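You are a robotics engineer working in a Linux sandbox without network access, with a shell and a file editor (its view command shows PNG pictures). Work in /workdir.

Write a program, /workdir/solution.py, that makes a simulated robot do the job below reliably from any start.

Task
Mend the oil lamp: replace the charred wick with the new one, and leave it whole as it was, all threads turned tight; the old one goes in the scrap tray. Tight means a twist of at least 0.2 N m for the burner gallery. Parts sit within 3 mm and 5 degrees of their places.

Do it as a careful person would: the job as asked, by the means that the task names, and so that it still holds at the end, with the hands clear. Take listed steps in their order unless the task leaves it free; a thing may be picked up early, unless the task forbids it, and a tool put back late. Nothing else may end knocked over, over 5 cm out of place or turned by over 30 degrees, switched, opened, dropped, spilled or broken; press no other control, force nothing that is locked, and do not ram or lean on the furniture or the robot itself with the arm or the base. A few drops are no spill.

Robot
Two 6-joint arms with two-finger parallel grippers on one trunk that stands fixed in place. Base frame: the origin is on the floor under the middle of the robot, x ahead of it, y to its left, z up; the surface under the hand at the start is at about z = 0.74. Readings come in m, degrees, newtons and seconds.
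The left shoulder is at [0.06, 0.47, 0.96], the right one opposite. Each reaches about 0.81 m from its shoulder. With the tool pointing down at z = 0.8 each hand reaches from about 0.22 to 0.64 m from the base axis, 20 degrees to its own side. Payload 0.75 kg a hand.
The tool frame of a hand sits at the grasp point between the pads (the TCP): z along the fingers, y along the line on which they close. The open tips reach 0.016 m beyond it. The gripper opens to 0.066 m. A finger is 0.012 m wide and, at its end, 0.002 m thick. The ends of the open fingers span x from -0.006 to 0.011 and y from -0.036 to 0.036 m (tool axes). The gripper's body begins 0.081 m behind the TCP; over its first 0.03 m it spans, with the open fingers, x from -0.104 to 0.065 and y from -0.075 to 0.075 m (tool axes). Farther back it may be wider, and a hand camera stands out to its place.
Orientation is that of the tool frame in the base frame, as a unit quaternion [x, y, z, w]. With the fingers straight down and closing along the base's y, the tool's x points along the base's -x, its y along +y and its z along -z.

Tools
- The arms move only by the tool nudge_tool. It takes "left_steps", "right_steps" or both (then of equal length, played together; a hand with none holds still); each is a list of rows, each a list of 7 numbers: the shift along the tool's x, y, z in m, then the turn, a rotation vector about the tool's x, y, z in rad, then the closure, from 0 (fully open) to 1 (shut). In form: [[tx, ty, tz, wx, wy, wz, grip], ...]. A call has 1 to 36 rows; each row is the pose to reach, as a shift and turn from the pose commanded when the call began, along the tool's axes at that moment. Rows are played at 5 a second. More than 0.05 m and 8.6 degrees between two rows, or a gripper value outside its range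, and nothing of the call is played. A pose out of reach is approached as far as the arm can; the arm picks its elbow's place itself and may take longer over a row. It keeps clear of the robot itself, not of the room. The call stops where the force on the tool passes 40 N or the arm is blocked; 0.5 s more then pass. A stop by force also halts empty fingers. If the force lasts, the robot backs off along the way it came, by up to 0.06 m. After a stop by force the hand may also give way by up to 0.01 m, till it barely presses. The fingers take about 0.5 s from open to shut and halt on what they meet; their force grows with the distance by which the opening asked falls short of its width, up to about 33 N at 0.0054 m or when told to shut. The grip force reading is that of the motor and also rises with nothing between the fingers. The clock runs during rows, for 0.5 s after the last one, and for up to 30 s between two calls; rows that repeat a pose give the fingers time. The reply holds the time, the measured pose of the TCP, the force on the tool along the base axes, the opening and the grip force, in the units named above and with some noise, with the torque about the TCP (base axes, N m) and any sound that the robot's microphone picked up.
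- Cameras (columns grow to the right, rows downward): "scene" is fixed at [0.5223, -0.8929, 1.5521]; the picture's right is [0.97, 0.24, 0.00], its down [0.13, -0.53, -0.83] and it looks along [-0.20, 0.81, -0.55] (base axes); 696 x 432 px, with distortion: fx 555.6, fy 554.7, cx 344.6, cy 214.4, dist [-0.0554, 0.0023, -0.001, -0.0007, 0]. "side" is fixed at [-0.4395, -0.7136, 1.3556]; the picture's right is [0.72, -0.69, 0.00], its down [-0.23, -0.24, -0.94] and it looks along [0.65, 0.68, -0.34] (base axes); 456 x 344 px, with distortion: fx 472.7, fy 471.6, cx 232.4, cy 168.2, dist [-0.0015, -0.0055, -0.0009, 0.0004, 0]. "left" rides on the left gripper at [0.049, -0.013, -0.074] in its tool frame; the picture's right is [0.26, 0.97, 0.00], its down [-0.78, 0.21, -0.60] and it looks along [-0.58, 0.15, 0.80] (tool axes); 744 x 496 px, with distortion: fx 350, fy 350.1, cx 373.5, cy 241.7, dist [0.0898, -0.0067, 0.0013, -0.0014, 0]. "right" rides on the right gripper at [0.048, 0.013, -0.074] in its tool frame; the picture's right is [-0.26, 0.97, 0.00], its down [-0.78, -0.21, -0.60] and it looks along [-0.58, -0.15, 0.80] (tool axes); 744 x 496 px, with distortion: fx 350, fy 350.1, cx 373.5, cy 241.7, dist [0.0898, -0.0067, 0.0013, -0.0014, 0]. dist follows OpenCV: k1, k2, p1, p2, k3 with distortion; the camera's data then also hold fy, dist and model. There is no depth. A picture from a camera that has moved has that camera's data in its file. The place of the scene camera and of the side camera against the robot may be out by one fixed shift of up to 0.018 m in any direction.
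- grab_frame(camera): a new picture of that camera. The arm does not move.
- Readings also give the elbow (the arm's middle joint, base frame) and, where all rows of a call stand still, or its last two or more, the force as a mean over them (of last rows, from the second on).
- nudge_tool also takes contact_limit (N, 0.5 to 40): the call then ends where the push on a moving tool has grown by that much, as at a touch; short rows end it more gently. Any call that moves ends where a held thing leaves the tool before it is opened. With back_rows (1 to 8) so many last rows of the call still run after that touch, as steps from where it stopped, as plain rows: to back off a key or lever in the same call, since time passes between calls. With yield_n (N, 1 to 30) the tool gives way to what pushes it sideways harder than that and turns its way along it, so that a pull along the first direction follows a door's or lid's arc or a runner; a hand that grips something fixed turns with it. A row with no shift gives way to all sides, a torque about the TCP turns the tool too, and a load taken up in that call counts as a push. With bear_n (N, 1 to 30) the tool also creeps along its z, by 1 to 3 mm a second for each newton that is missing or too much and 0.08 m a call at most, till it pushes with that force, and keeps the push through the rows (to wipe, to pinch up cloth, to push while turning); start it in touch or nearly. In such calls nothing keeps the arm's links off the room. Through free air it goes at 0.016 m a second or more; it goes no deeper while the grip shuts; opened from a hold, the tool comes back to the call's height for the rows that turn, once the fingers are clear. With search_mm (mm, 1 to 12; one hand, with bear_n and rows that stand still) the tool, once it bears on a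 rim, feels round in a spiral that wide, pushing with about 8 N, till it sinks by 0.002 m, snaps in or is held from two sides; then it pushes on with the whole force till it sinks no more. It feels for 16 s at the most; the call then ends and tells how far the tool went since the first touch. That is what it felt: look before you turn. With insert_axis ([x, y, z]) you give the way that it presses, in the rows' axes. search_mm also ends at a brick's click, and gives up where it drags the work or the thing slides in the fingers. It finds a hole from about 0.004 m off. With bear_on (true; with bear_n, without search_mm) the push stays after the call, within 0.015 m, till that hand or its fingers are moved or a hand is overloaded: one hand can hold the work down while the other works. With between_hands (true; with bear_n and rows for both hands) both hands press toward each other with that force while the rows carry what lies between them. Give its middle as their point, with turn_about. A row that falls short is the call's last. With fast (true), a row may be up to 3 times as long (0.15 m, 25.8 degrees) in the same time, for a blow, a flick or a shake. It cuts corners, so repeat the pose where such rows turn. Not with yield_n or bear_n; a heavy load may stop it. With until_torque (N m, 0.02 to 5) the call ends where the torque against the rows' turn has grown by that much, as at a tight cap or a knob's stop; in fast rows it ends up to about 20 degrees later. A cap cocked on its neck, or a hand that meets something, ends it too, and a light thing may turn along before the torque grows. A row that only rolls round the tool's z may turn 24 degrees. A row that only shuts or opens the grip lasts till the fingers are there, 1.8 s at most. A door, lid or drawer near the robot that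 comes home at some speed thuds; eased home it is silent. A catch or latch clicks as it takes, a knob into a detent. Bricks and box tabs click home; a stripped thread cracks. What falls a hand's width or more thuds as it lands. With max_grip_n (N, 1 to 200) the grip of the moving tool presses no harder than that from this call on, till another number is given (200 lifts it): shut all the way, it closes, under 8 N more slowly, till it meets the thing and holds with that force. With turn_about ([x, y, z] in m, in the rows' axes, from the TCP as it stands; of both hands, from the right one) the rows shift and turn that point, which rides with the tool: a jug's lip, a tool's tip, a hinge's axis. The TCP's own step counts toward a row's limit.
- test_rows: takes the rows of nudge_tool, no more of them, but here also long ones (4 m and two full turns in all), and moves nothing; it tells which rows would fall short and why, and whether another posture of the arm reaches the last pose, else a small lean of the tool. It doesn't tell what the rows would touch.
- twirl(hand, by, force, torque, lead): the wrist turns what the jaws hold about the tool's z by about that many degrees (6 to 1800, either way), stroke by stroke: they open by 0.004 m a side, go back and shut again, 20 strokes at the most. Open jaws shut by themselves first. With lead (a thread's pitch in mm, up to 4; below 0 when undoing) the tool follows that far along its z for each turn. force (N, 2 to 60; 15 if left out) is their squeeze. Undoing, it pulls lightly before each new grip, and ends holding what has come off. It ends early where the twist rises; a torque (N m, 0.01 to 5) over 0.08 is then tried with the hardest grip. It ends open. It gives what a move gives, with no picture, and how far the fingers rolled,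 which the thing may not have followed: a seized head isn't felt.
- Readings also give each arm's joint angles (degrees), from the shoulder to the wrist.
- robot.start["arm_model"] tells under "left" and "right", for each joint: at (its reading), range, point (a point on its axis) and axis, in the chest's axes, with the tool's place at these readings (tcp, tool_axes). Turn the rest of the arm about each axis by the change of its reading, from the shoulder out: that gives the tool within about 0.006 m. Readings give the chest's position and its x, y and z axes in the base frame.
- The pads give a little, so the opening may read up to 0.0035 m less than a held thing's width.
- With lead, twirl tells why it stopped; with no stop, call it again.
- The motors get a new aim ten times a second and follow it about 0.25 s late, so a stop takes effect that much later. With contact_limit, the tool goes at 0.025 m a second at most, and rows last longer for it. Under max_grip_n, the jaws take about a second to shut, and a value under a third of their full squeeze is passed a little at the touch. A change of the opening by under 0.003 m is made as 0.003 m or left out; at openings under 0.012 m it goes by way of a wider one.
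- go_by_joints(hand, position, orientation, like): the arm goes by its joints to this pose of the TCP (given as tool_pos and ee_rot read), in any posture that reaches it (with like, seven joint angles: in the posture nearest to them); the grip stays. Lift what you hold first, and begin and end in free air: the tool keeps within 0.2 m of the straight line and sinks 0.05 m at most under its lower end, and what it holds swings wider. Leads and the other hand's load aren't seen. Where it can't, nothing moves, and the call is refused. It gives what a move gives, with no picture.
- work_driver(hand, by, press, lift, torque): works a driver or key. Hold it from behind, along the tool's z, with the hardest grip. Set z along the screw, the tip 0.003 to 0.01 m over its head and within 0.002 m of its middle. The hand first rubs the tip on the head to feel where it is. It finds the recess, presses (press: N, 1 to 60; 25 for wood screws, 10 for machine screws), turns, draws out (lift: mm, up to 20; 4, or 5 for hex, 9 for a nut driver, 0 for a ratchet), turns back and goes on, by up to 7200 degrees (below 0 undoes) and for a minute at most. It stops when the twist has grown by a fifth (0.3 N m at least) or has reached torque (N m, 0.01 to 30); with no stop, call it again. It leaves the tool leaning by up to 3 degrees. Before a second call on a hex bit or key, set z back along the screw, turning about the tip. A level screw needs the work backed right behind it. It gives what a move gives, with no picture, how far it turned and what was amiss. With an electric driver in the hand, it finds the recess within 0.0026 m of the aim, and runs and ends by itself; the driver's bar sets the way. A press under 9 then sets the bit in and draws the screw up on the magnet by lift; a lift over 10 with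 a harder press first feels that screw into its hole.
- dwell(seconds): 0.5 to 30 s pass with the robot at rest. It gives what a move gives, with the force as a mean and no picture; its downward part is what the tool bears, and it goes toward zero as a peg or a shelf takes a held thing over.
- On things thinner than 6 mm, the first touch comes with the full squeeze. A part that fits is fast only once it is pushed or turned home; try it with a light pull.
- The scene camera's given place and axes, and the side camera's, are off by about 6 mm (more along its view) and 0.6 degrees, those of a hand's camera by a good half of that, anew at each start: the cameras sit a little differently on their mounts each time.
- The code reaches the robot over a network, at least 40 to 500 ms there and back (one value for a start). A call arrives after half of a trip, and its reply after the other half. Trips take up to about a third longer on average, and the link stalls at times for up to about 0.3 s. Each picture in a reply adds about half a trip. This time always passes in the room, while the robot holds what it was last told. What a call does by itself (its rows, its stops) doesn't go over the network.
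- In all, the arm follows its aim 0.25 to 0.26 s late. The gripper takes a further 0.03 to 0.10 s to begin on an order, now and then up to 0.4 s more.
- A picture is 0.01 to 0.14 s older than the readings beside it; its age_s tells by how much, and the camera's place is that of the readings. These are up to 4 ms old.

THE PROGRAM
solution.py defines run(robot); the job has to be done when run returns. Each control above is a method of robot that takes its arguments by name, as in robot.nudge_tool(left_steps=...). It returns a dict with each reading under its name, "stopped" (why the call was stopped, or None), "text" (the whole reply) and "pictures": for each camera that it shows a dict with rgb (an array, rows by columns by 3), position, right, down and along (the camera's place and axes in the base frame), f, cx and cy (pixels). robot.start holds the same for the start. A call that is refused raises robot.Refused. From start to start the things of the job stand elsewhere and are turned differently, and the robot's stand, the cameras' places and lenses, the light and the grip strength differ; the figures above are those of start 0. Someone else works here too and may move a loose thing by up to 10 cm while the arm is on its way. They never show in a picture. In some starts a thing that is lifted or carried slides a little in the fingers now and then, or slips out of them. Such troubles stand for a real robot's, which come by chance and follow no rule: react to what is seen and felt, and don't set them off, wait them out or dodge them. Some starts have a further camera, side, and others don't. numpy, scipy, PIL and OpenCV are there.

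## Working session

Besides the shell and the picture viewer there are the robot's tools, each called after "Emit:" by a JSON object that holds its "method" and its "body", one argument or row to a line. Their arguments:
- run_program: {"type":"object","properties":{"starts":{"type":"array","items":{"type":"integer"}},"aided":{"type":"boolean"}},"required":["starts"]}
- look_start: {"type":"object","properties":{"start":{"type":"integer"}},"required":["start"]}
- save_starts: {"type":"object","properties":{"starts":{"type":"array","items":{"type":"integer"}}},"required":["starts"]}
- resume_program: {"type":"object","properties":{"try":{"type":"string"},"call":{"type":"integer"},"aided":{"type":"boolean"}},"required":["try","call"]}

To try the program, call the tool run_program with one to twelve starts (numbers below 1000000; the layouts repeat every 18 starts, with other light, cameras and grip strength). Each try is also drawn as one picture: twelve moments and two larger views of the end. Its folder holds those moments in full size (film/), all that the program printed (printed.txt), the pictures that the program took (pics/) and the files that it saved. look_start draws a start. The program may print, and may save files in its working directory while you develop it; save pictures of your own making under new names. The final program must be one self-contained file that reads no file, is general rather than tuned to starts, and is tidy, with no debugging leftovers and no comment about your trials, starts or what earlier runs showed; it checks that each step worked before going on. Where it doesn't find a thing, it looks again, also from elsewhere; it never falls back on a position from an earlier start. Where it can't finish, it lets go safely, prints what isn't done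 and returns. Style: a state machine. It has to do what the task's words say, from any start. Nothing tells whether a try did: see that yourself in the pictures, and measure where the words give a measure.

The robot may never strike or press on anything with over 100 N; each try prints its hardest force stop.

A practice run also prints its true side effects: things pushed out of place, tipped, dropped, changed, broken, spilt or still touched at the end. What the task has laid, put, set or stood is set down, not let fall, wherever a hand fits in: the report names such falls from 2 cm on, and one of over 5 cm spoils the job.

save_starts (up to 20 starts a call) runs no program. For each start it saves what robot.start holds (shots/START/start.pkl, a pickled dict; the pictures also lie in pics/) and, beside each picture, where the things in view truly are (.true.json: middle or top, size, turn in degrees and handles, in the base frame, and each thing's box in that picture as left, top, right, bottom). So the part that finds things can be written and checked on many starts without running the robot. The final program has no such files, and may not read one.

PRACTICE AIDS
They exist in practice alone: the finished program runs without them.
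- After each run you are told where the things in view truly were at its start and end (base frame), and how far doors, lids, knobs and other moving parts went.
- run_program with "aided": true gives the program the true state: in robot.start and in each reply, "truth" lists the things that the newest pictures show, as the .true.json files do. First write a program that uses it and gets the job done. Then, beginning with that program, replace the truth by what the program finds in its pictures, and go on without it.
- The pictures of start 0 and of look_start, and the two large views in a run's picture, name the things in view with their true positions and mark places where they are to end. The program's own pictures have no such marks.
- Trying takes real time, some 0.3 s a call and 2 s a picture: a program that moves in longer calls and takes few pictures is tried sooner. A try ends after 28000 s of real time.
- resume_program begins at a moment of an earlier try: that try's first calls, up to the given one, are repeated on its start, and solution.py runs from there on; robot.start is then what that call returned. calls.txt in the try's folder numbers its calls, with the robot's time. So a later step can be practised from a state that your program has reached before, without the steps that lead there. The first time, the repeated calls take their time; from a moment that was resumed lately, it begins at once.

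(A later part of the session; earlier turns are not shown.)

```bash
cd /workdir && wc -l src/*.py dev/*.py && cat src/a_geom.py
```

```text
   241 src/a_geom.py
   331 src/b_vision.py
   264 src/c_arm.py
   228 src/d_bench.py
   416 src/e_job.py
    53 dev/base.py
    18 dev/crops.py
    18 dev/e1.py
    36 dev/e2.py
    16 dev/e3.py
    17 dev/e4.py
    56 dev/e5.py
    50 dev/fit_finger.py
    40 dev/fit_lamp.py
    33 dev/fitparts.py
    66 dev/hook.py
    22 dev/lib.py
    13 dev/mont.py
    20 dev/rect.py
     8 dev/shots.py
    13 dev/show.py
   112 dev/vis.py
  2071 total
"""Mend the oil lamp: take it apart, swap the charred wick for the new one, put it together."""
from enum import Enum, auto
from functools import cached_property

import cv2
import numpy as np
from scipy.linalg import block_diag
from scipy.spatial import cKDTree
from scipy.spatial.transform import Rotation

MM = 0.001
DEG = np.pi / 180
UP = np.array([0.0, 0.0, 1.0])
TABLE_Z = 0.74
MAT_Z = TABLE_Z + 12 * MM
MAT_HALF = np.array([142.0, 322.0]) * MM      # the blue mat inside the board's wooden border
TRAY_SIZE = np.array([90.0, 110.0]) * MM
TRAY_FLOOR = 4 * MM
BACKDROP_HEIGHT = 0.26                        # of the leaflet, which leans away behind the board
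STAND_CORNER = np.array([0.2, 0.91])          # the upper front edge of the robot's own stand: x, z


class Trouble(Exception):
    """A step did not work."""


# ---------------------------------------------------------------- geometry

def rot(vector):
    return cv2.Rodrigues(np.asarray(vector, float))[0]


def rotvec(matrix):
    return Rotation.from_matrix(matrix).as_rotvec()


def unit(v):
    return v / (np.linalg.norm(v, axis=-1, keepdims=True) + 1e-12)


def lattice(*axes):
    return np.stack(np.meshgrid(*axes, indexing="ij"), -1).reshape(-1, len(axes))


def bearing(vector):
    return np.arctan2(vector[1], vector[0])


def ahead(heading):
    return np.array([np.cos(heading), np.sin(heading), 0.0])


def apart(a, b):
    """The level distance between places."""
    return np.linalg.norm((a - b)[..., :2], axis=-1)


def turn_between(a, b):
    """The shortest rotation vector that takes direction a to direction b."""
    axis = np.cross(a, b)
    return unit(axis) * np.arctan2(np.linalg.norm(axis), a @ b)


class Pose:
    def __init__(self, p=(0, 0, 0), R=None):
        self.p = np.array(p, float)
        self.R = np.eye(3) if R is None else np.array(R, float)

    def __matmul__(self, other):
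        return Pose(self.p + self.R @ other.p, self.R @ other.R)

    def inv(self):
        return Pose(-self.R.T @ self.p, self.R.T)

    def apply(self, points):
        return points @ self.R.T + self.p

    def shifted(self, shift):
        return Pose(self.p + shift, self.R)

    def raised(self, height):
        return self.shifted(UP * height)

    def plus(self, step):
        """Shifted by step[:3] and turned about its own origin by step[3:]."""
        return Pose(self.p + step[:3], rot(step[3:]) @ self.R)

    def minus(self, other):
        return np.r_[self.p - other.p, rotvec(self.R @ other.R.T)]

    def turned_about(self, point, turn):
        R = rot(turn)
        return Pose(point + R @ (self.p - point), R @ self.R)

    @property
    def tilt(self):
        return np.arccos(np.clip(self.R[2, 2], -1, 1))


def tool_down(heading, lean=0.0):
    """Tool axes with the camera looking along heading and the fingers leaning that way."""
    return rot(UP * heading) @ rot([0, -lean, 0]) @ np.diag([-1.0, 1.0, -1.0])


class Edges:
    """Points on visible edges, with the direction along the edge and the outward one."""

    def __init__(self, at, along, out):
        self.at, self.along, self.out = at, along, out

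    def __len__(self):
        return len(self.at)

    def __getitem__(self, keep):
        return Edges(self.at[keep], self.along[keep], self.out[keep])

    @staticmethod
    def join(sets):
        return Edges(*(np.vstack([getattr(e, k) for e in sets]) for k in ("at", "along", "out")))

    def placed(self, pose):
        return Edges(pose.apply(self.at), self.along @ pose.R.T, self.out @ pose.R.T)


def line_edges(start, end, out, step):
    start, end = np.array(start, float), np.array(end, float)
    count = int(np.linalg.norm(end - start) / step)
    return Edges(np.linspace(start, end, count + 2)[1:-1], np.tile(unit(end - start), (count, 1)),
                 np.tile(np.array(out, float), (count, 1)))


def swept(flat, angles):
    """Points or directions given as (radius, height), turned round the z axis."""
    flat = np.broadcast_to(flat, (len(angles), 2))
    return np.c_[flat[:, 0] * np.cos(angles), flat[:, 0] * np.sin(angles), flat[:, 1]]


def circle_edges(radius, height, step):
    angles = np.linspace(0, 2 * np.pi, int(2 * np.pi * radius / step), endpoint=False)
    return Edges(swept([radius, height], angles), swept([1, 0], angles + np.pi / 2), swept([1, 0], angles))


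class Shape:
    """A turned part. Its profile lists (radius, height) in mm, anticlockwise round the material.

    Its edges in a picture are the rims, given like the profile, and the outline of the sides listed."""
    CELL = 0.1 * MM

    def __init__(self, profile, rims=(), sides=(), clear=False):
        self.profile, self.rims, self.sides = np.array(profile, float) * MM, np.array(rims, float) * MM, sides
        self.radius, self.height = self.profile.max(0)
        cells = np.round(self.profile / self.CELL).astype(np.int32) + [0, 10]
        cells[self.profile[:, 0] == 0, 0] = -10
        solid = np.zeros((cells[:, 1].max() + 10, cells[:, 0].max() + 10), np.uint8)
        self.solid = solid if clear else cv2.erode(cv2.fillPoly(solid, [cells], 1), np.ones((3, 3)))

    def hides(self, points, eye):
        """Which points the part hides from the eye, both given in the part's own frame."""
        ray, to_middle = unit(eye - points), UP * self.height / 2 - points
        middle = np.sum(to_middle * ray, 1)
        bound = np.hypot(self.radius, self.height / 2)
        near = np.sum(to_middle ** 2, 1) - middle ** 2 < bound ** 2
        points, ray, middle = points[near], ray[near], middle[near]
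        first = np.maximum(middle - bound, 0.7 * MM)
        reach = first[:, None] + np.maximum(middle + bound - first, 0)[:, None] * np.linspace(0, 1, 80) ** 1.4
        way = points[:, None] + ray[:, None] * reach[..., None]
        row = np.clip(way[..., 2] / self.CELL + 10.5, 0, self.solid.shape[0] - 1).astype(int)
        col = np.minimum(np.hypot(way[..., 0], way[..., 1]) / self.CELL + 0.5, self.solid.shape[1] - 1).astype(int)
        near[near] = self.solid[row, col].any(1)
        return near

    def edges(self, eye, step):
        found = [circle_edges(radius, height, step) for radius, height in self.rims]
        along = unit(np.roll(self.profile, -1, 0) - self.profile)
        normal = np.c_[along[:, 1], -along[:, 0]]
        for i in self.sides:
            start, end = self.profile[i], self.profile[i + 1]
            flat = start + along[i] * np.arange(step / 2, np.linalg.norm(end - start), step)[:, None]
            cosine = (flat[:, 0] + normal[i, 1] * (flat[:, 1] - eye[2]) / normal[i, 0]) / np.hypot(*eye[:2])
            flat, spread = flat[abs(cosine) < 1], np.arccos(cosine[abs(cosine) < 1])
            for angles in (bearing(eye) + spread, bearing(eye) - spread):
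                found.append(Edges(swept(flat, angles), swept(along[i], angles), swept(normal[i], angles)))
            if i - 1 in self.sides and along[i] @ normal[i - 1] < 0:
                rim = circle_edges(*start, step)
                before, after = (rim.out * n[0] + UP * n[1] for n in (normal[i - 1], normal[i]))
                facing = [np.sum(n * (eye - rim.at), 1) > 0 for n in (before, after)]
                found.append(Edges(rim.at, rim.along, before + after)[facing[0] != facing[1]])
        edges = Edges.join(found)
        return edges[~self.hides(edges.at, eye)]


LAMP = Shape([(0, 3.4), (54.6, 3.4), (54.6, 4.2), (36, 18), (44, 23), (54.7, 39.4), (55.8, 41.7), (56.3, 44.3),
              (56.2, 47), (55.4, 49.5), (50.8, 59.3), (49.6, 61.2), (47.9, 62.6), (45.8, 63.6), (23, 70.2),
              (22, 92), (10.6, 92), (10.6, 128), (0, 128)], rims=[(54.6, 3.4)], sides=range(1, 14))
CENTRE_TUBE = Shape([(9.5, 0), (10.6, 0), (10.6, 36), (9.5, 36)], rims=[(9.5, 36), (10.6, 36)])
WICK = Shape([(11.6, 0), (20, 0), (20, 3), (14.3, 3), (14.3, 40), (11.6, 40)],
             rims=[(14.3, 40), (11.6, 40), (20, 3)], sides=[3])
TUBE = Shape([(15.3, 0), (21, 0), (21, 2), (17, 2), (17, 31), (15.3, 31)],
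             rims=[(17, 31), (15.3, 31), (21, 2), (15.3, 0)], sides=[3])
SPREADER = Shape([(0, 0), (7.3, 0), (8.5, 14), (10.5, 14), (10.5, 30.5), (16, 30.5), (16, 32.5), (0, 32.5)],
                 rims=[(16, 32.5), (16, 30.5), (7.3, 0)], sides=[1, 3])
GALLERY = Shape([(22.5, 0), (28.5, 0), (28.5, 30), (26.5, 30), (26.5, 17), (18.5, 17), (18.5, 13), (22.5, 13)],
                rims=[(18.5, 17), (18.5, 13), (26.5, 17)])
CHIMNEY = Shape([(0, 0), (25, 0), (25.4, 12), (27.6, 24), (28.7, 34), (29, 42), (28.6, 49), (27.2, 56), (21.2, 80),
                 (19.5, 89), (18.5, 102), (18, 140), (0, 140)], rims=[(18, 140), (16.1, 140)], sides=range(1, 11), clear=True)


def mat_edges(step):
    """Where the wooden border meets the mat, in the mat's frame; outward is away from the wood."""
    corners = np.c_[MAT_HALF * [[-1, -1], [1, -1], [1, 1], [-1, 1]], np.zeros(4)]
    return Edges.join([line_edges(a, b, np.cross(UP, unit(b - a)), step)
                       for a, b in zip(corners, np.roll(corners, -1, 0))])


def finger_corners(gap, side, length):
    """A finger's outline in the tool frame: up the far edge, across the tip, back along the near edge."""
    far = np.array([-1.8 * MM, side * gap / 2, 16.4 * MM])
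    near = far + [9.75 * MM, 0, 0]
    outer = near + [0, side * 2.45 * MM, 0]
    return np.array([far + length * np.array([-0.357, side * 0.098, -1]), far, near, outer,
                     outer + length * np.array([0.207, side * 0.415, -1])])


def finger_edges(gap, length):
    sets = []
    for side in (-1, 1):
        c = finger_corners(gap, side, length)
        sets += [line_edges(c[0], c[1], (-1, -side, 0), 1.5 * MM), line_edges(c[1], c[2], (0, -side, 0.3), 0.7 * MM),
                 line_edges(c[3], c[4], (1, 0, 0), 1.5 * MM)]
    return Edges.join(sets)



def gripper_hull(gap):
    """Points on the outside of the fingers, the camera and the gripper's body, in the tool frame."""
    fingers = [np.linspace(c[i], c[j], 7) for c in (finger_corners(gap, side, 70 * MM) for side in (-1, 1))
               for i, j in ((1, 0), (3, 4))]
    camera = lattice([28, 47, 66, 85], [-40, -20, 0, 20, 40], [-55]) * MM
    body = lattice(np.linspace(-104, 65, 10), np.linspace(-75, 75, 9), [-81]) * MM
    back = lattice([-110, 85], np.linspace(-80, 80, 9), [-115, -150]) * MM
    return np.vstack(fingers + [camera, body, back])
```

```bash
cd /workdir && cat src/b_vision.py
```

```text
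# ---------------------------------------------------------------- pictures

def sample(image, uv):
    flat = uv.reshape(-1, 2).astype(np.float32)
    padded = np.resize(flat, (len(flat) // 1024 + 1, 1024, 2))
    values = cv2.remap(image, padded, None, cv2.INTER_LINEAR, borderMode=cv2.BORDER_REPLICATE)
    return values.reshape((-1,) + image.shape[2:])[:len(flat)].reshape(uv.shape[:-1] + image.shape[2:])


def warmth(rgb):
    """High on brass and wood, below zero on the blue mat."""
    return (rgb[..., 0] - rgb[..., 2]) / (rgb.sum(-1) + 30)


def redness(rgb):
    return (rgb[..., 0] - 2 * rgb[..., 1] + rgb[..., 2]) / (rgb.sum(-1) + 30)


def like_brass(rgb):
    return (warmth(rgb) > 0.13) & (redness(rgb) < 0.33 * warmth(rgb))


def like_mat(rgb):
    return (warmth(rgb) < -0.035) & (rgb.sum(-1) > 130) & (rgb.sum(-1) < 420)


def like_tray(rgb):
    return (redness(rgb) > 0.09) & (redness(rgb) > 0.6 * warmth(rgb))


def white_balance(rgb):
    """The gain of each colour that makes the picture's palest parts a neutral light grey."""
    pixels = rgb.reshape(-1, 3).astype(np.float32)
    return 200 / np.median(pixels[pixels.min(1) >= np.percentile(pixels.min(1), 88)], 0)


def edge_field(rgb, blur=0):
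    """Each pixel's edge as a vector at twice its angle, of length near 1 for any clear edge."""
    soft = np.sqrt(rgb + 5)
    soft = cv2.GaussianBlur(soft, (0, 0), blur) if blur else soft
    gx, gy = cv2.Sobel(soft, cv2.CV_32F, 1, 0) / 8, cv2.Sobel(soft, cv2.CV_32F, 0, 1) / 8
    size = np.sqrt((gx * gx + gy * gy).sum(2))
    knee = 0.15 / (1 + blur)
    return np.stack([(gx * gx - gy * gy).sum(2), 2 * (gx * gy).sum(2)], -1) / (size * (size + knee) + 1e-6)[..., None]


def stated_pose(data):
    axes = np.array([data["right"], data["down"], data["along"]]).T
    return Pose(data["position"], Rotation.from_matrix(axes).as_matrix())


class Picture:
    """One picture of a hand's camera. Its pose and the tool's are set by the hand that took it."""

    def __init__(self, data, gain):
        self.rgb = cv2.GaussianBlur((data["rgb"] * gain).astype(np.float32), (0, 0), 0.6)
        self.focal = np.array([data["f"], data.get("fy", data["f"])])
        self.centre = np.array([data["cx"], data["cy"]])
        self.dist = np.array(data.get("dist", np.zeros(5)), float)
        self.size = np.array(self.rgb.shape[1::-1])
        self.pose = self.tool = self.q = None
        self.gap = 0.0
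        self.fitted = False
        self.fields = {}
        self.fingers = np.zeros(self.rgb.shape[:2], np.float32)

    def project(self, points, camera=None):
        camera = camera or self.pose
        local = (points - camera.p) @ camera.R
        depth = np.maximum(local[..., 2], 1e-3)
        x, y = local[..., 0] / depth, local[..., 1] / depth
        k1, k2, p1, p2, k3 = self.dist
        r2 = np.minimum(x * x + y * y, 3.0)
        grow = 1 + r2 * (k1 + r2 * (k2 + r2 * k3))
        uv = np.stack([x * grow + 2 * p1 * x * y + p2 * (r2 + 2 * x * x),
                       y * grow + 2 * p2 * x * y + p1 * (r2 + 2 * y * y)], -1)
        return np.clip(uv, -20, 20) * self.focal + self.centre

    def rays(self, uv):
        K = np.array([[self.focal[0], 0, self.centre[0]], [0, self.focal[1], self.centre[1]], [0, 0, 1]])
        xy = cv2.undistortPoints(np.array(uv, float).reshape(-1, 1, 2), K, self.dist).reshape(-1, 2)
        return np.c_[xy, np.ones(len(xy))] @ self.pose.R.T

    def on_level(self, uv, z):
        rays = self.rays(uv)
        return self.pose.p + rays * ((z - self.pose.p[2]) / np.minimum(rays[:, 2], -1e-3))[:, None]

    def inside(self, uv):
        return np.all((uv > 3) & (uv < self.size - 4), -1)

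    def mask_fingers(self, mount, gap):
        self.gap = gap
        mask = np.zeros(self.fingers.shape, np.uint8)
        for side in (-1, 1):
            corners = finger_corners(gap, side, 68 * MM)
            rim = np.vstack([np.linspace(a, b, 12) for a, b in zip(corners, np.roll(corners, -1, 0))])
            cv2.fillConvexPoly(mask, cv2.convexHull(self.project(rim, mount).astype(np.int32)), 1)
        self.fingers = cv2.dilate(mask, np.ones((9, 9))).astype(np.float32)

    def shows(self, points):
        """Which points lie in the picture and are not behind a finger."""
        uv = self.project(points)
        between = abs((points - self.tool.p) @ self.tool.R[:, 1]) < self.gap / 2 - 0.3 * MM
        return self.inside(uv) & (between | (sample(self.fingers, uv) < 0.5))

    def top_view(self, z, cell):
        """The picture laid onto a level of the work area: the cells' places, colours, and which are in view."""
        x, y = np.arange(0.1, 0.7, cell), np.arange(-0.45, 0.65, cell)
        places = lattice(x, y, [z]).reshape(len(x), len(y), 3)
        uv = self.project(places)
        return places, sample(self.rgb, uv), self.inside(uv) & (sample(self.fingers, uv) < 0.5)

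    def frame(self, edges, camera=None):
        """The edges' pixels and outward normals."""
        uv = self.project(edges.at, camera)
        along = self.project(edges.at + 1e-4 * edges.along, camera) - uv
        normal = unit(np.c_[along[:, 1], -along[:, 0]])
        outward = np.sum(normal * (self.project(edges.at + 1e-4 * edges.out, camera) - uv), 1)
        return uv, np.where(outward[:, None] < 0, -normal, normal)

    def snap(self, uv, normal, spread, kind):
        """How far along each normal the likeliest edge of this kind lies, and whether there is one."""
        reach = np.ceil(1.5 * spread + 0.5) + 2
        steps = np.arange(-reach, reach + 0.1, 0.5)
        colours = sample(self.rgb, uv[:, None] + normal[:, None] * steps[:, None])
        inner, outer, steps = colours[:, :-8], colours[:, 8:], steps[4:-4]
        slope = np.linalg.norm(colours[:, 5:-3] - colours[:, 3:-5], axis=2)
        fit = np.clip(slope / (1.2 if kind == "any" else 2.5) - 1, 0, 1)
        if kind == "warm":
            fit *= np.clip((warmth(inner) - warmth(outer)) / 0.12 - 0.5, 0, 1) * ~like_tray(inner)
        elif kind == "dark":
            fit *= (inner.mean(2) < 75) & (outer.mean(2) > inner.mean(2) + 6)
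        peak = np.zeros(slope.shape, bool)
        peak[:, 1:-1] = (slope[:, 1:-1] >= slope[:, :-2]) & (slope[:, 1:-1] > slope[:, 2:])
        score = fit * peak * np.sqrt(slope) * np.exp(-0.5 * (steps / spread) ** 2)
        rows, best = np.arange(len(uv)), np.clip(score.argmax(1), 1, len(steps) - 2)
        a, b, c = slope[rows, best - 1], slope[rows, best], slope[rows, best + 1]
        offset = steps[best] + np.clip(0.25 * (a - c) / np.minimum(a - 2 * b + c, -1e-6), -0.5, 0.5)
        return offset, score[rows, best] > 0.3

    def support(self, uv, normal, blur=0):
        """From 1 where the picture has an edge across the normal to -1 where it has one along it."""
        if blur not in self.fields:
            self.fields[blur] = edge_field(self.rgb, blur)
        field = sample(self.fields[blur], uv)
        return field[..., 0] * (normal[..., 0] ** 2 - normal[..., 1] ** 2) + field[..., 1] * 2 * normal.prod(-1)

    @cached_property
    def warm_edges(self):
        """All pixels where brass or wood borders on the mat, with their normals."""
        smooth = cv2.GaussianBlur(warmth(self.rgb), (0, 0), 0.8)
        gx, gy = cv2.Sobel(smooth, cv2.CV_32F, 1, 0), cv2.Sobel(smooth, cv2.CV_32F, 0, 1)
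        v, u = np.nonzero(cv2.Canny((gx * 1250).astype(np.int16), (gy * 1250).astype(np.int16), 150, 300,
                                    L2gradient=True) * (self.fingers == 0))
        uv, normal = np.c_[u, v].astype(float), -unit(np.c_[gx[v, u], gy[v, u]])
        inner, outer = sample(self.rgb, uv - 1.5 * normal), sample(self.rgb, uv + 4 * normal)
        keep = (like_mat(outer) & (warmth(inner) > warmth(outer) + 0.13) & (warmth(inner) > 0.06)
                & (redness(inner) < 0.33 * warmth(inner)))
        return uv[keep], normal[keep]


def pose_jacobian(picture, points, normal, pivot, camera=None):
    """Pixels along the normals per shift of the points and per turn about the pivot."""
    uv = picture.project(points, camera)
    shift = np.stack([np.sum((picture.project(points + d, camera) - uv) * normal, 1) for d in np.eye(3) * 1e-5], 1)
    return np.c_[shift, np.cross(points - pivot, shift)] / 1e-5


def robust_step(jacobian, offset, weight, state, prior_info, scale):
    """One reweighted Gauss-Newton step on a state with a zero-mean prior; gives the step and the information."""
    step = np.zeros(len(state))
    for _ in range(3):
        w = weight / (1 + ((offset - jacobian @ step) / scale) ** 2)
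        info = jacobian.T @ (jacobian * w[:, None]) + prior_info
        step = np.linalg.solve(info, jacobian.T @ (w * offset) - prior_info @ state)
    return step, info


def fit_mount(picture, mount, gap):
    """The camera's true place on the hand, from the outline of the fingers."""
    edges = finger_edges(gap, 12 * MM)
    uv, normal = picture.frame(edges, mount)
    grid = np.arange(-12, 12.1, 0.75) * MM
    shifts = lattice(grid, grid, grid)
    moved = picture.project(edges.at[::2] - shifts[:, None], mount)
    light = np.log(picture.rgb.mean(2) + 10)
    contrast = sample(light, moved + 3 * normal[::2]) - sample(light, moved - 3 * normal[::2])
    state = np.r_[shifts[np.clip(contrast, -0.4, 0.4).sum(1).argmax()], np.zeros(3)]
    prior = np.diag(np.repeat([5 * MM, 0.3 * DEG], 3) ** -2.0)
    edges = finger_edges(gap, 30 * MM)
    for spread in (5, 3, 2, 1, 1):
        camera = mount.plus(state)
        uv, normal = picture.frame(edges, camera)
        offset, found = picture.snap(uv, normal, spread, "dark")
        jacobian = -pose_jacobian(picture, edges.at, normal, camera.p, camera)
        state += robust_step(jacobian, offset, found * 1.0, state, prior, 0.4 * spread)[0]
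    return mount.plus(state), np.mean(found & (abs(offset) < 0.8))


def match_site(picture, mat, lamp, hidden, spread, rough):
    """Match the edges of the mat and the lamp to those of the picture, at most about spread pixels away.

    Gives, for each match: the pixels that it moves for a change of the camera's pose (6 numbers), the mat's
    (x, y, turn) and the lamp's (x, y); the pixels that it is off; its weight; and whether it is the mat's."""
    eye = picture.pose.p - lamp.p
    outline = LAMP.edges(eye, 1.5 * MM)
    beside = outline.at + 1.5 * MM * unit(outline.out) - eye
    against_mat = ~LAMP.hides(eye - beside * eye[2] / np.minimum(beside[:, 2:], -MM), eye)
    outline = outline[against_mat & (apart(outline.at, 0) > 42 * MM)].placed(lamp)
    border = mat_edges(4 * MM).placed(mat)
    edges = Edges.join([outline, border[~LAMP.hides(border.at - lamp.p, eye)]])
    keep = picture.shows(edges.at) & ~hidden(edges.at, picture.pose.p)
    edges, is_mat = edges[keep], (np.arange(len(edges)) >= len(outline))[keep]
    uv, normal = picture.frame(edges)
    moves = pose_jacobian(picture, edges.at, normal, picture.pose.p)
    of_mat = np.c_[moves[:, :2], np.cross(edges.at - mat.p, moves[:, :3])[:, 2]]
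    jacobian = np.c_[-moves, of_mat * is_mat[:, None], moves[:, :2] * ~is_mat[:, None]]
    if rough and len(uv) and len(picture.warm_edges[0]):
        seen, seen_normal = picture.warm_edges
        stretch = 3 * spread + 10
        distance, k = cKDTree(np.c_[uv, stretch * normal]).query(np.c_[seen, stretch * seen_normal])
        weight = 0.5 / spread ** 2 / (1 + (distance / (spread + 3)) ** 2) ** 2
        return jacobian[k], np.sum((seen - uv[k]) * normal[k], 1), weight, is_mat[k]
    offset, found = picture.snap(uv, normal, spread, "warm")
    return jacobian, offset, found * np.where(is_mat, 1.0, 0.5), is_mat


def visible_edges(picture, shape, pose, hidden, step):
    edges = shape.edges(pose.inv().apply(picture.pose.p), step).placed(pose)
    return edges[picture.shows(edges.at) & ~hidden(edges.at, picture.pose.p)]


def fit_part(picture, shape, guess, slack, tilt, hidden):
    """Fit a part's pose to its edges; slack (along the base axes) and tilt tell how far off the guess may be.

    Gives the pose and the share of its edge points that the picture bears out."""
    top = Pose(UP * shape.rims[0, 1])
    start, state = guess @ top, np.zeros(6)
    spreads = np.r_[slack, tilt, tilt, 1e-4]
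    pixel = np.linalg.norm(start.p - picture.pose.p) / picture.focal[0]
    units = np.repeat([pixel, 2 * pixel / shape.height], 3)

    def edges_at(state, step):
        return visible_edges(picture, shape, start.plus(state) @ top.inv(), hidden, step * pixel)

    def scan(state, reach, blur):
        """The best state on a grid round this one; with no turn in the grid, by the part's upper end alone."""
        edges, centre = edges_at(state, 7), start.p + state[:3]
        edges = edges if reach[3] else edges[edges.at[:, 2] > centre[2] - 45 * MM]
        if len(edges) < 12:
            return state
        counts = np.minimum(np.round(reach / (units * (1 + blur))), 12)
        steps = lattice(*(np.arange(-n, n + 1) / max(n, 1) for n in counts)) * reach
        moved = edges.at + steps[:, None, :3] + np.cross(steps[:, None, 3:], edges.at - centre)
        score = picture.support(picture.project(moved), picture.frame(edges)[1], blur).mean(1)
        return state + steps[np.argmax(score - 0.006 * np.sum(((state + steps) / spreads) ** 2, 1))]

    shifts, turns = 2.5 * spreads * [1, 1, 1, 0, 0, 0], 2.5 * spreads * [0, 0, 0, 1, 1, 0]
    state = scan(scan(state, shifts, 1.2), np.minimum(shifts, 3 * units), 0)
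    state = scan(state, turns, 0.6)
    for spread in (3, 2, 1.5, 1, 1):
        edges = edges_at(state, 3)
        if len(edges) < 20:
            return guess, 0.0
        uv, normal = picture.frame(edges)
        offset, found = picture.snap(uv, normal, spread, "any")
        jacobian = pose_jacobian(picture, edges.at, normal, start.p + state[:3])
        state = state + robust_step(jacobian, offset, found * 1.0, state, np.diag(spreads ** -2.0), 0.4 * spread)[0]
    agree = found & (abs(offset) < 0.9) & (picture.support(uv + normal * offset[:, None], normal) > 0.25)
    return start.plus(state) @ top.inv(), float(agree.mean())


def correlate(image, kernel):
    return cv2.filter2D(image.astype(np.float32), -1, kernel.astype(np.float32), borderType=cv2.BORDER_CONSTANT)


def polar_kernel(radius, cell):
    """The radius and the angle of each cell in a square round the origin."""
    side = np.arange(-np.ceil(radius / cell), np.ceil(radius / cell) + 1) * cell
    return np.hypot(side, side[:, None]), np.arctan2(side[:, None], side)


def find_mat(picture):
    """Roughly where the mat lies: the place of its outline that holds most of its colour and least of others."""
    cell = 4 * MM
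    places, colours, seen = picture.top_view(MAT_Z, cell)
    evidence = seen * (like_mat(colours) - 1.0 * (colours.sum(-1) > 420))
    score = correlate(evidence, np.ones(np.round(2 * MAT_HALF / cell).astype(int))) * cell ** 2
    return Pose(places[score > score.max() - 1e-4].mean(0)) if score.max() > 0.02 else None


def on_mat(mat, places, margin=0.0):
    return np.all(abs(mat.inv().apply(places)[..., :2]) < MAT_HALF - margin, -1)


def find_lamp(picture, mat):
    """Roughly where the lamp stands: a brass disc of its size on the mat."""
    cell = 3 * MM
    places, colours, seen = picture.top_view(MAT_Z + 45 * MM, cell)
    radius, _ = polar_kernel(85 * MM, cell)
    disc, ring = radius < 48 * MM, (radius > 66 * MM) & (radius < 85 * MM)
    brass = correlate(seen & like_brass(colours), disc / disc.sum())
    score = (brass + 0.6 * correlate(seen & like_mat(colours), ring / ring.sum())) * (brass > 0.5) * on_mat(mat, places)
    return Pose(places.reshape(-1, 3)[score.argmax()] - UP * 45 * MM) if score.max() > 0.85 else None


def find_tray(picture):
    """The middle of the red tray, if enough of it is in view to tell."""
    places, colours, seen = picture.top_view(MAT_Z + 14 * MM, 2 * MM)
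    red = cv2.morphologyEx((seen & like_tray(colours)).astype(np.uint8), cv2.MORPH_OPEN, np.ones((3, 3)))
    for outline in sorted(cv2.findContours(red, cv2.RETR_EXTERNAL, cv2.CHAIN_APPROX_NONE)[0], key=len)[::-1]:
        (col, row), sides, _ = cv2.minAreaRect(outline)
        if np.all(abs(np.sort(sides) * 2 * MM - TRAY_SIZE) < 13 * MM):
            return Pose(places[int(round(row)), int(round(col))] - UP * 14 * MM)
    return None


def ring_places(picture, shape, foot_z, allowed, count=4):
    """The allowed places where the picture best shows the rims of such a part, standing upright."""
    cell, score = 1 * MM, 0
    radius, angle = polar_kernel(shape.radius + 3 * MM, cell)
    for height in np.unique(shape.rims[:, 1]):
        places, colours, seen = picture.top_view(foot_z + height, cell)
        field = edge_field(colours, 0.8) * seen[..., None]
        ring = sum(np.exp(-0.5 * ((radius - r) / cell) ** 2) for r, h in shape.rims if h == height)
        ring /= ring.sum() * (1 if height == shape.rims[0, 1] else 2)
        score += correlate(field[..., 0], ring * np.cos(2 * angle)) + correlate(field[..., 1], ring * np.sin(2 * angle))
    peaks = (score == cv2.dilate(score, np.ones((15, 15)))) & (score > 0.1)
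    feet, score = places[peaks] * [1, 1, 0] + UP * foot_z, score[peaks]
    return [foot for foot in feet[np.argsort(-score)] if allowed(foot)][:count]
```

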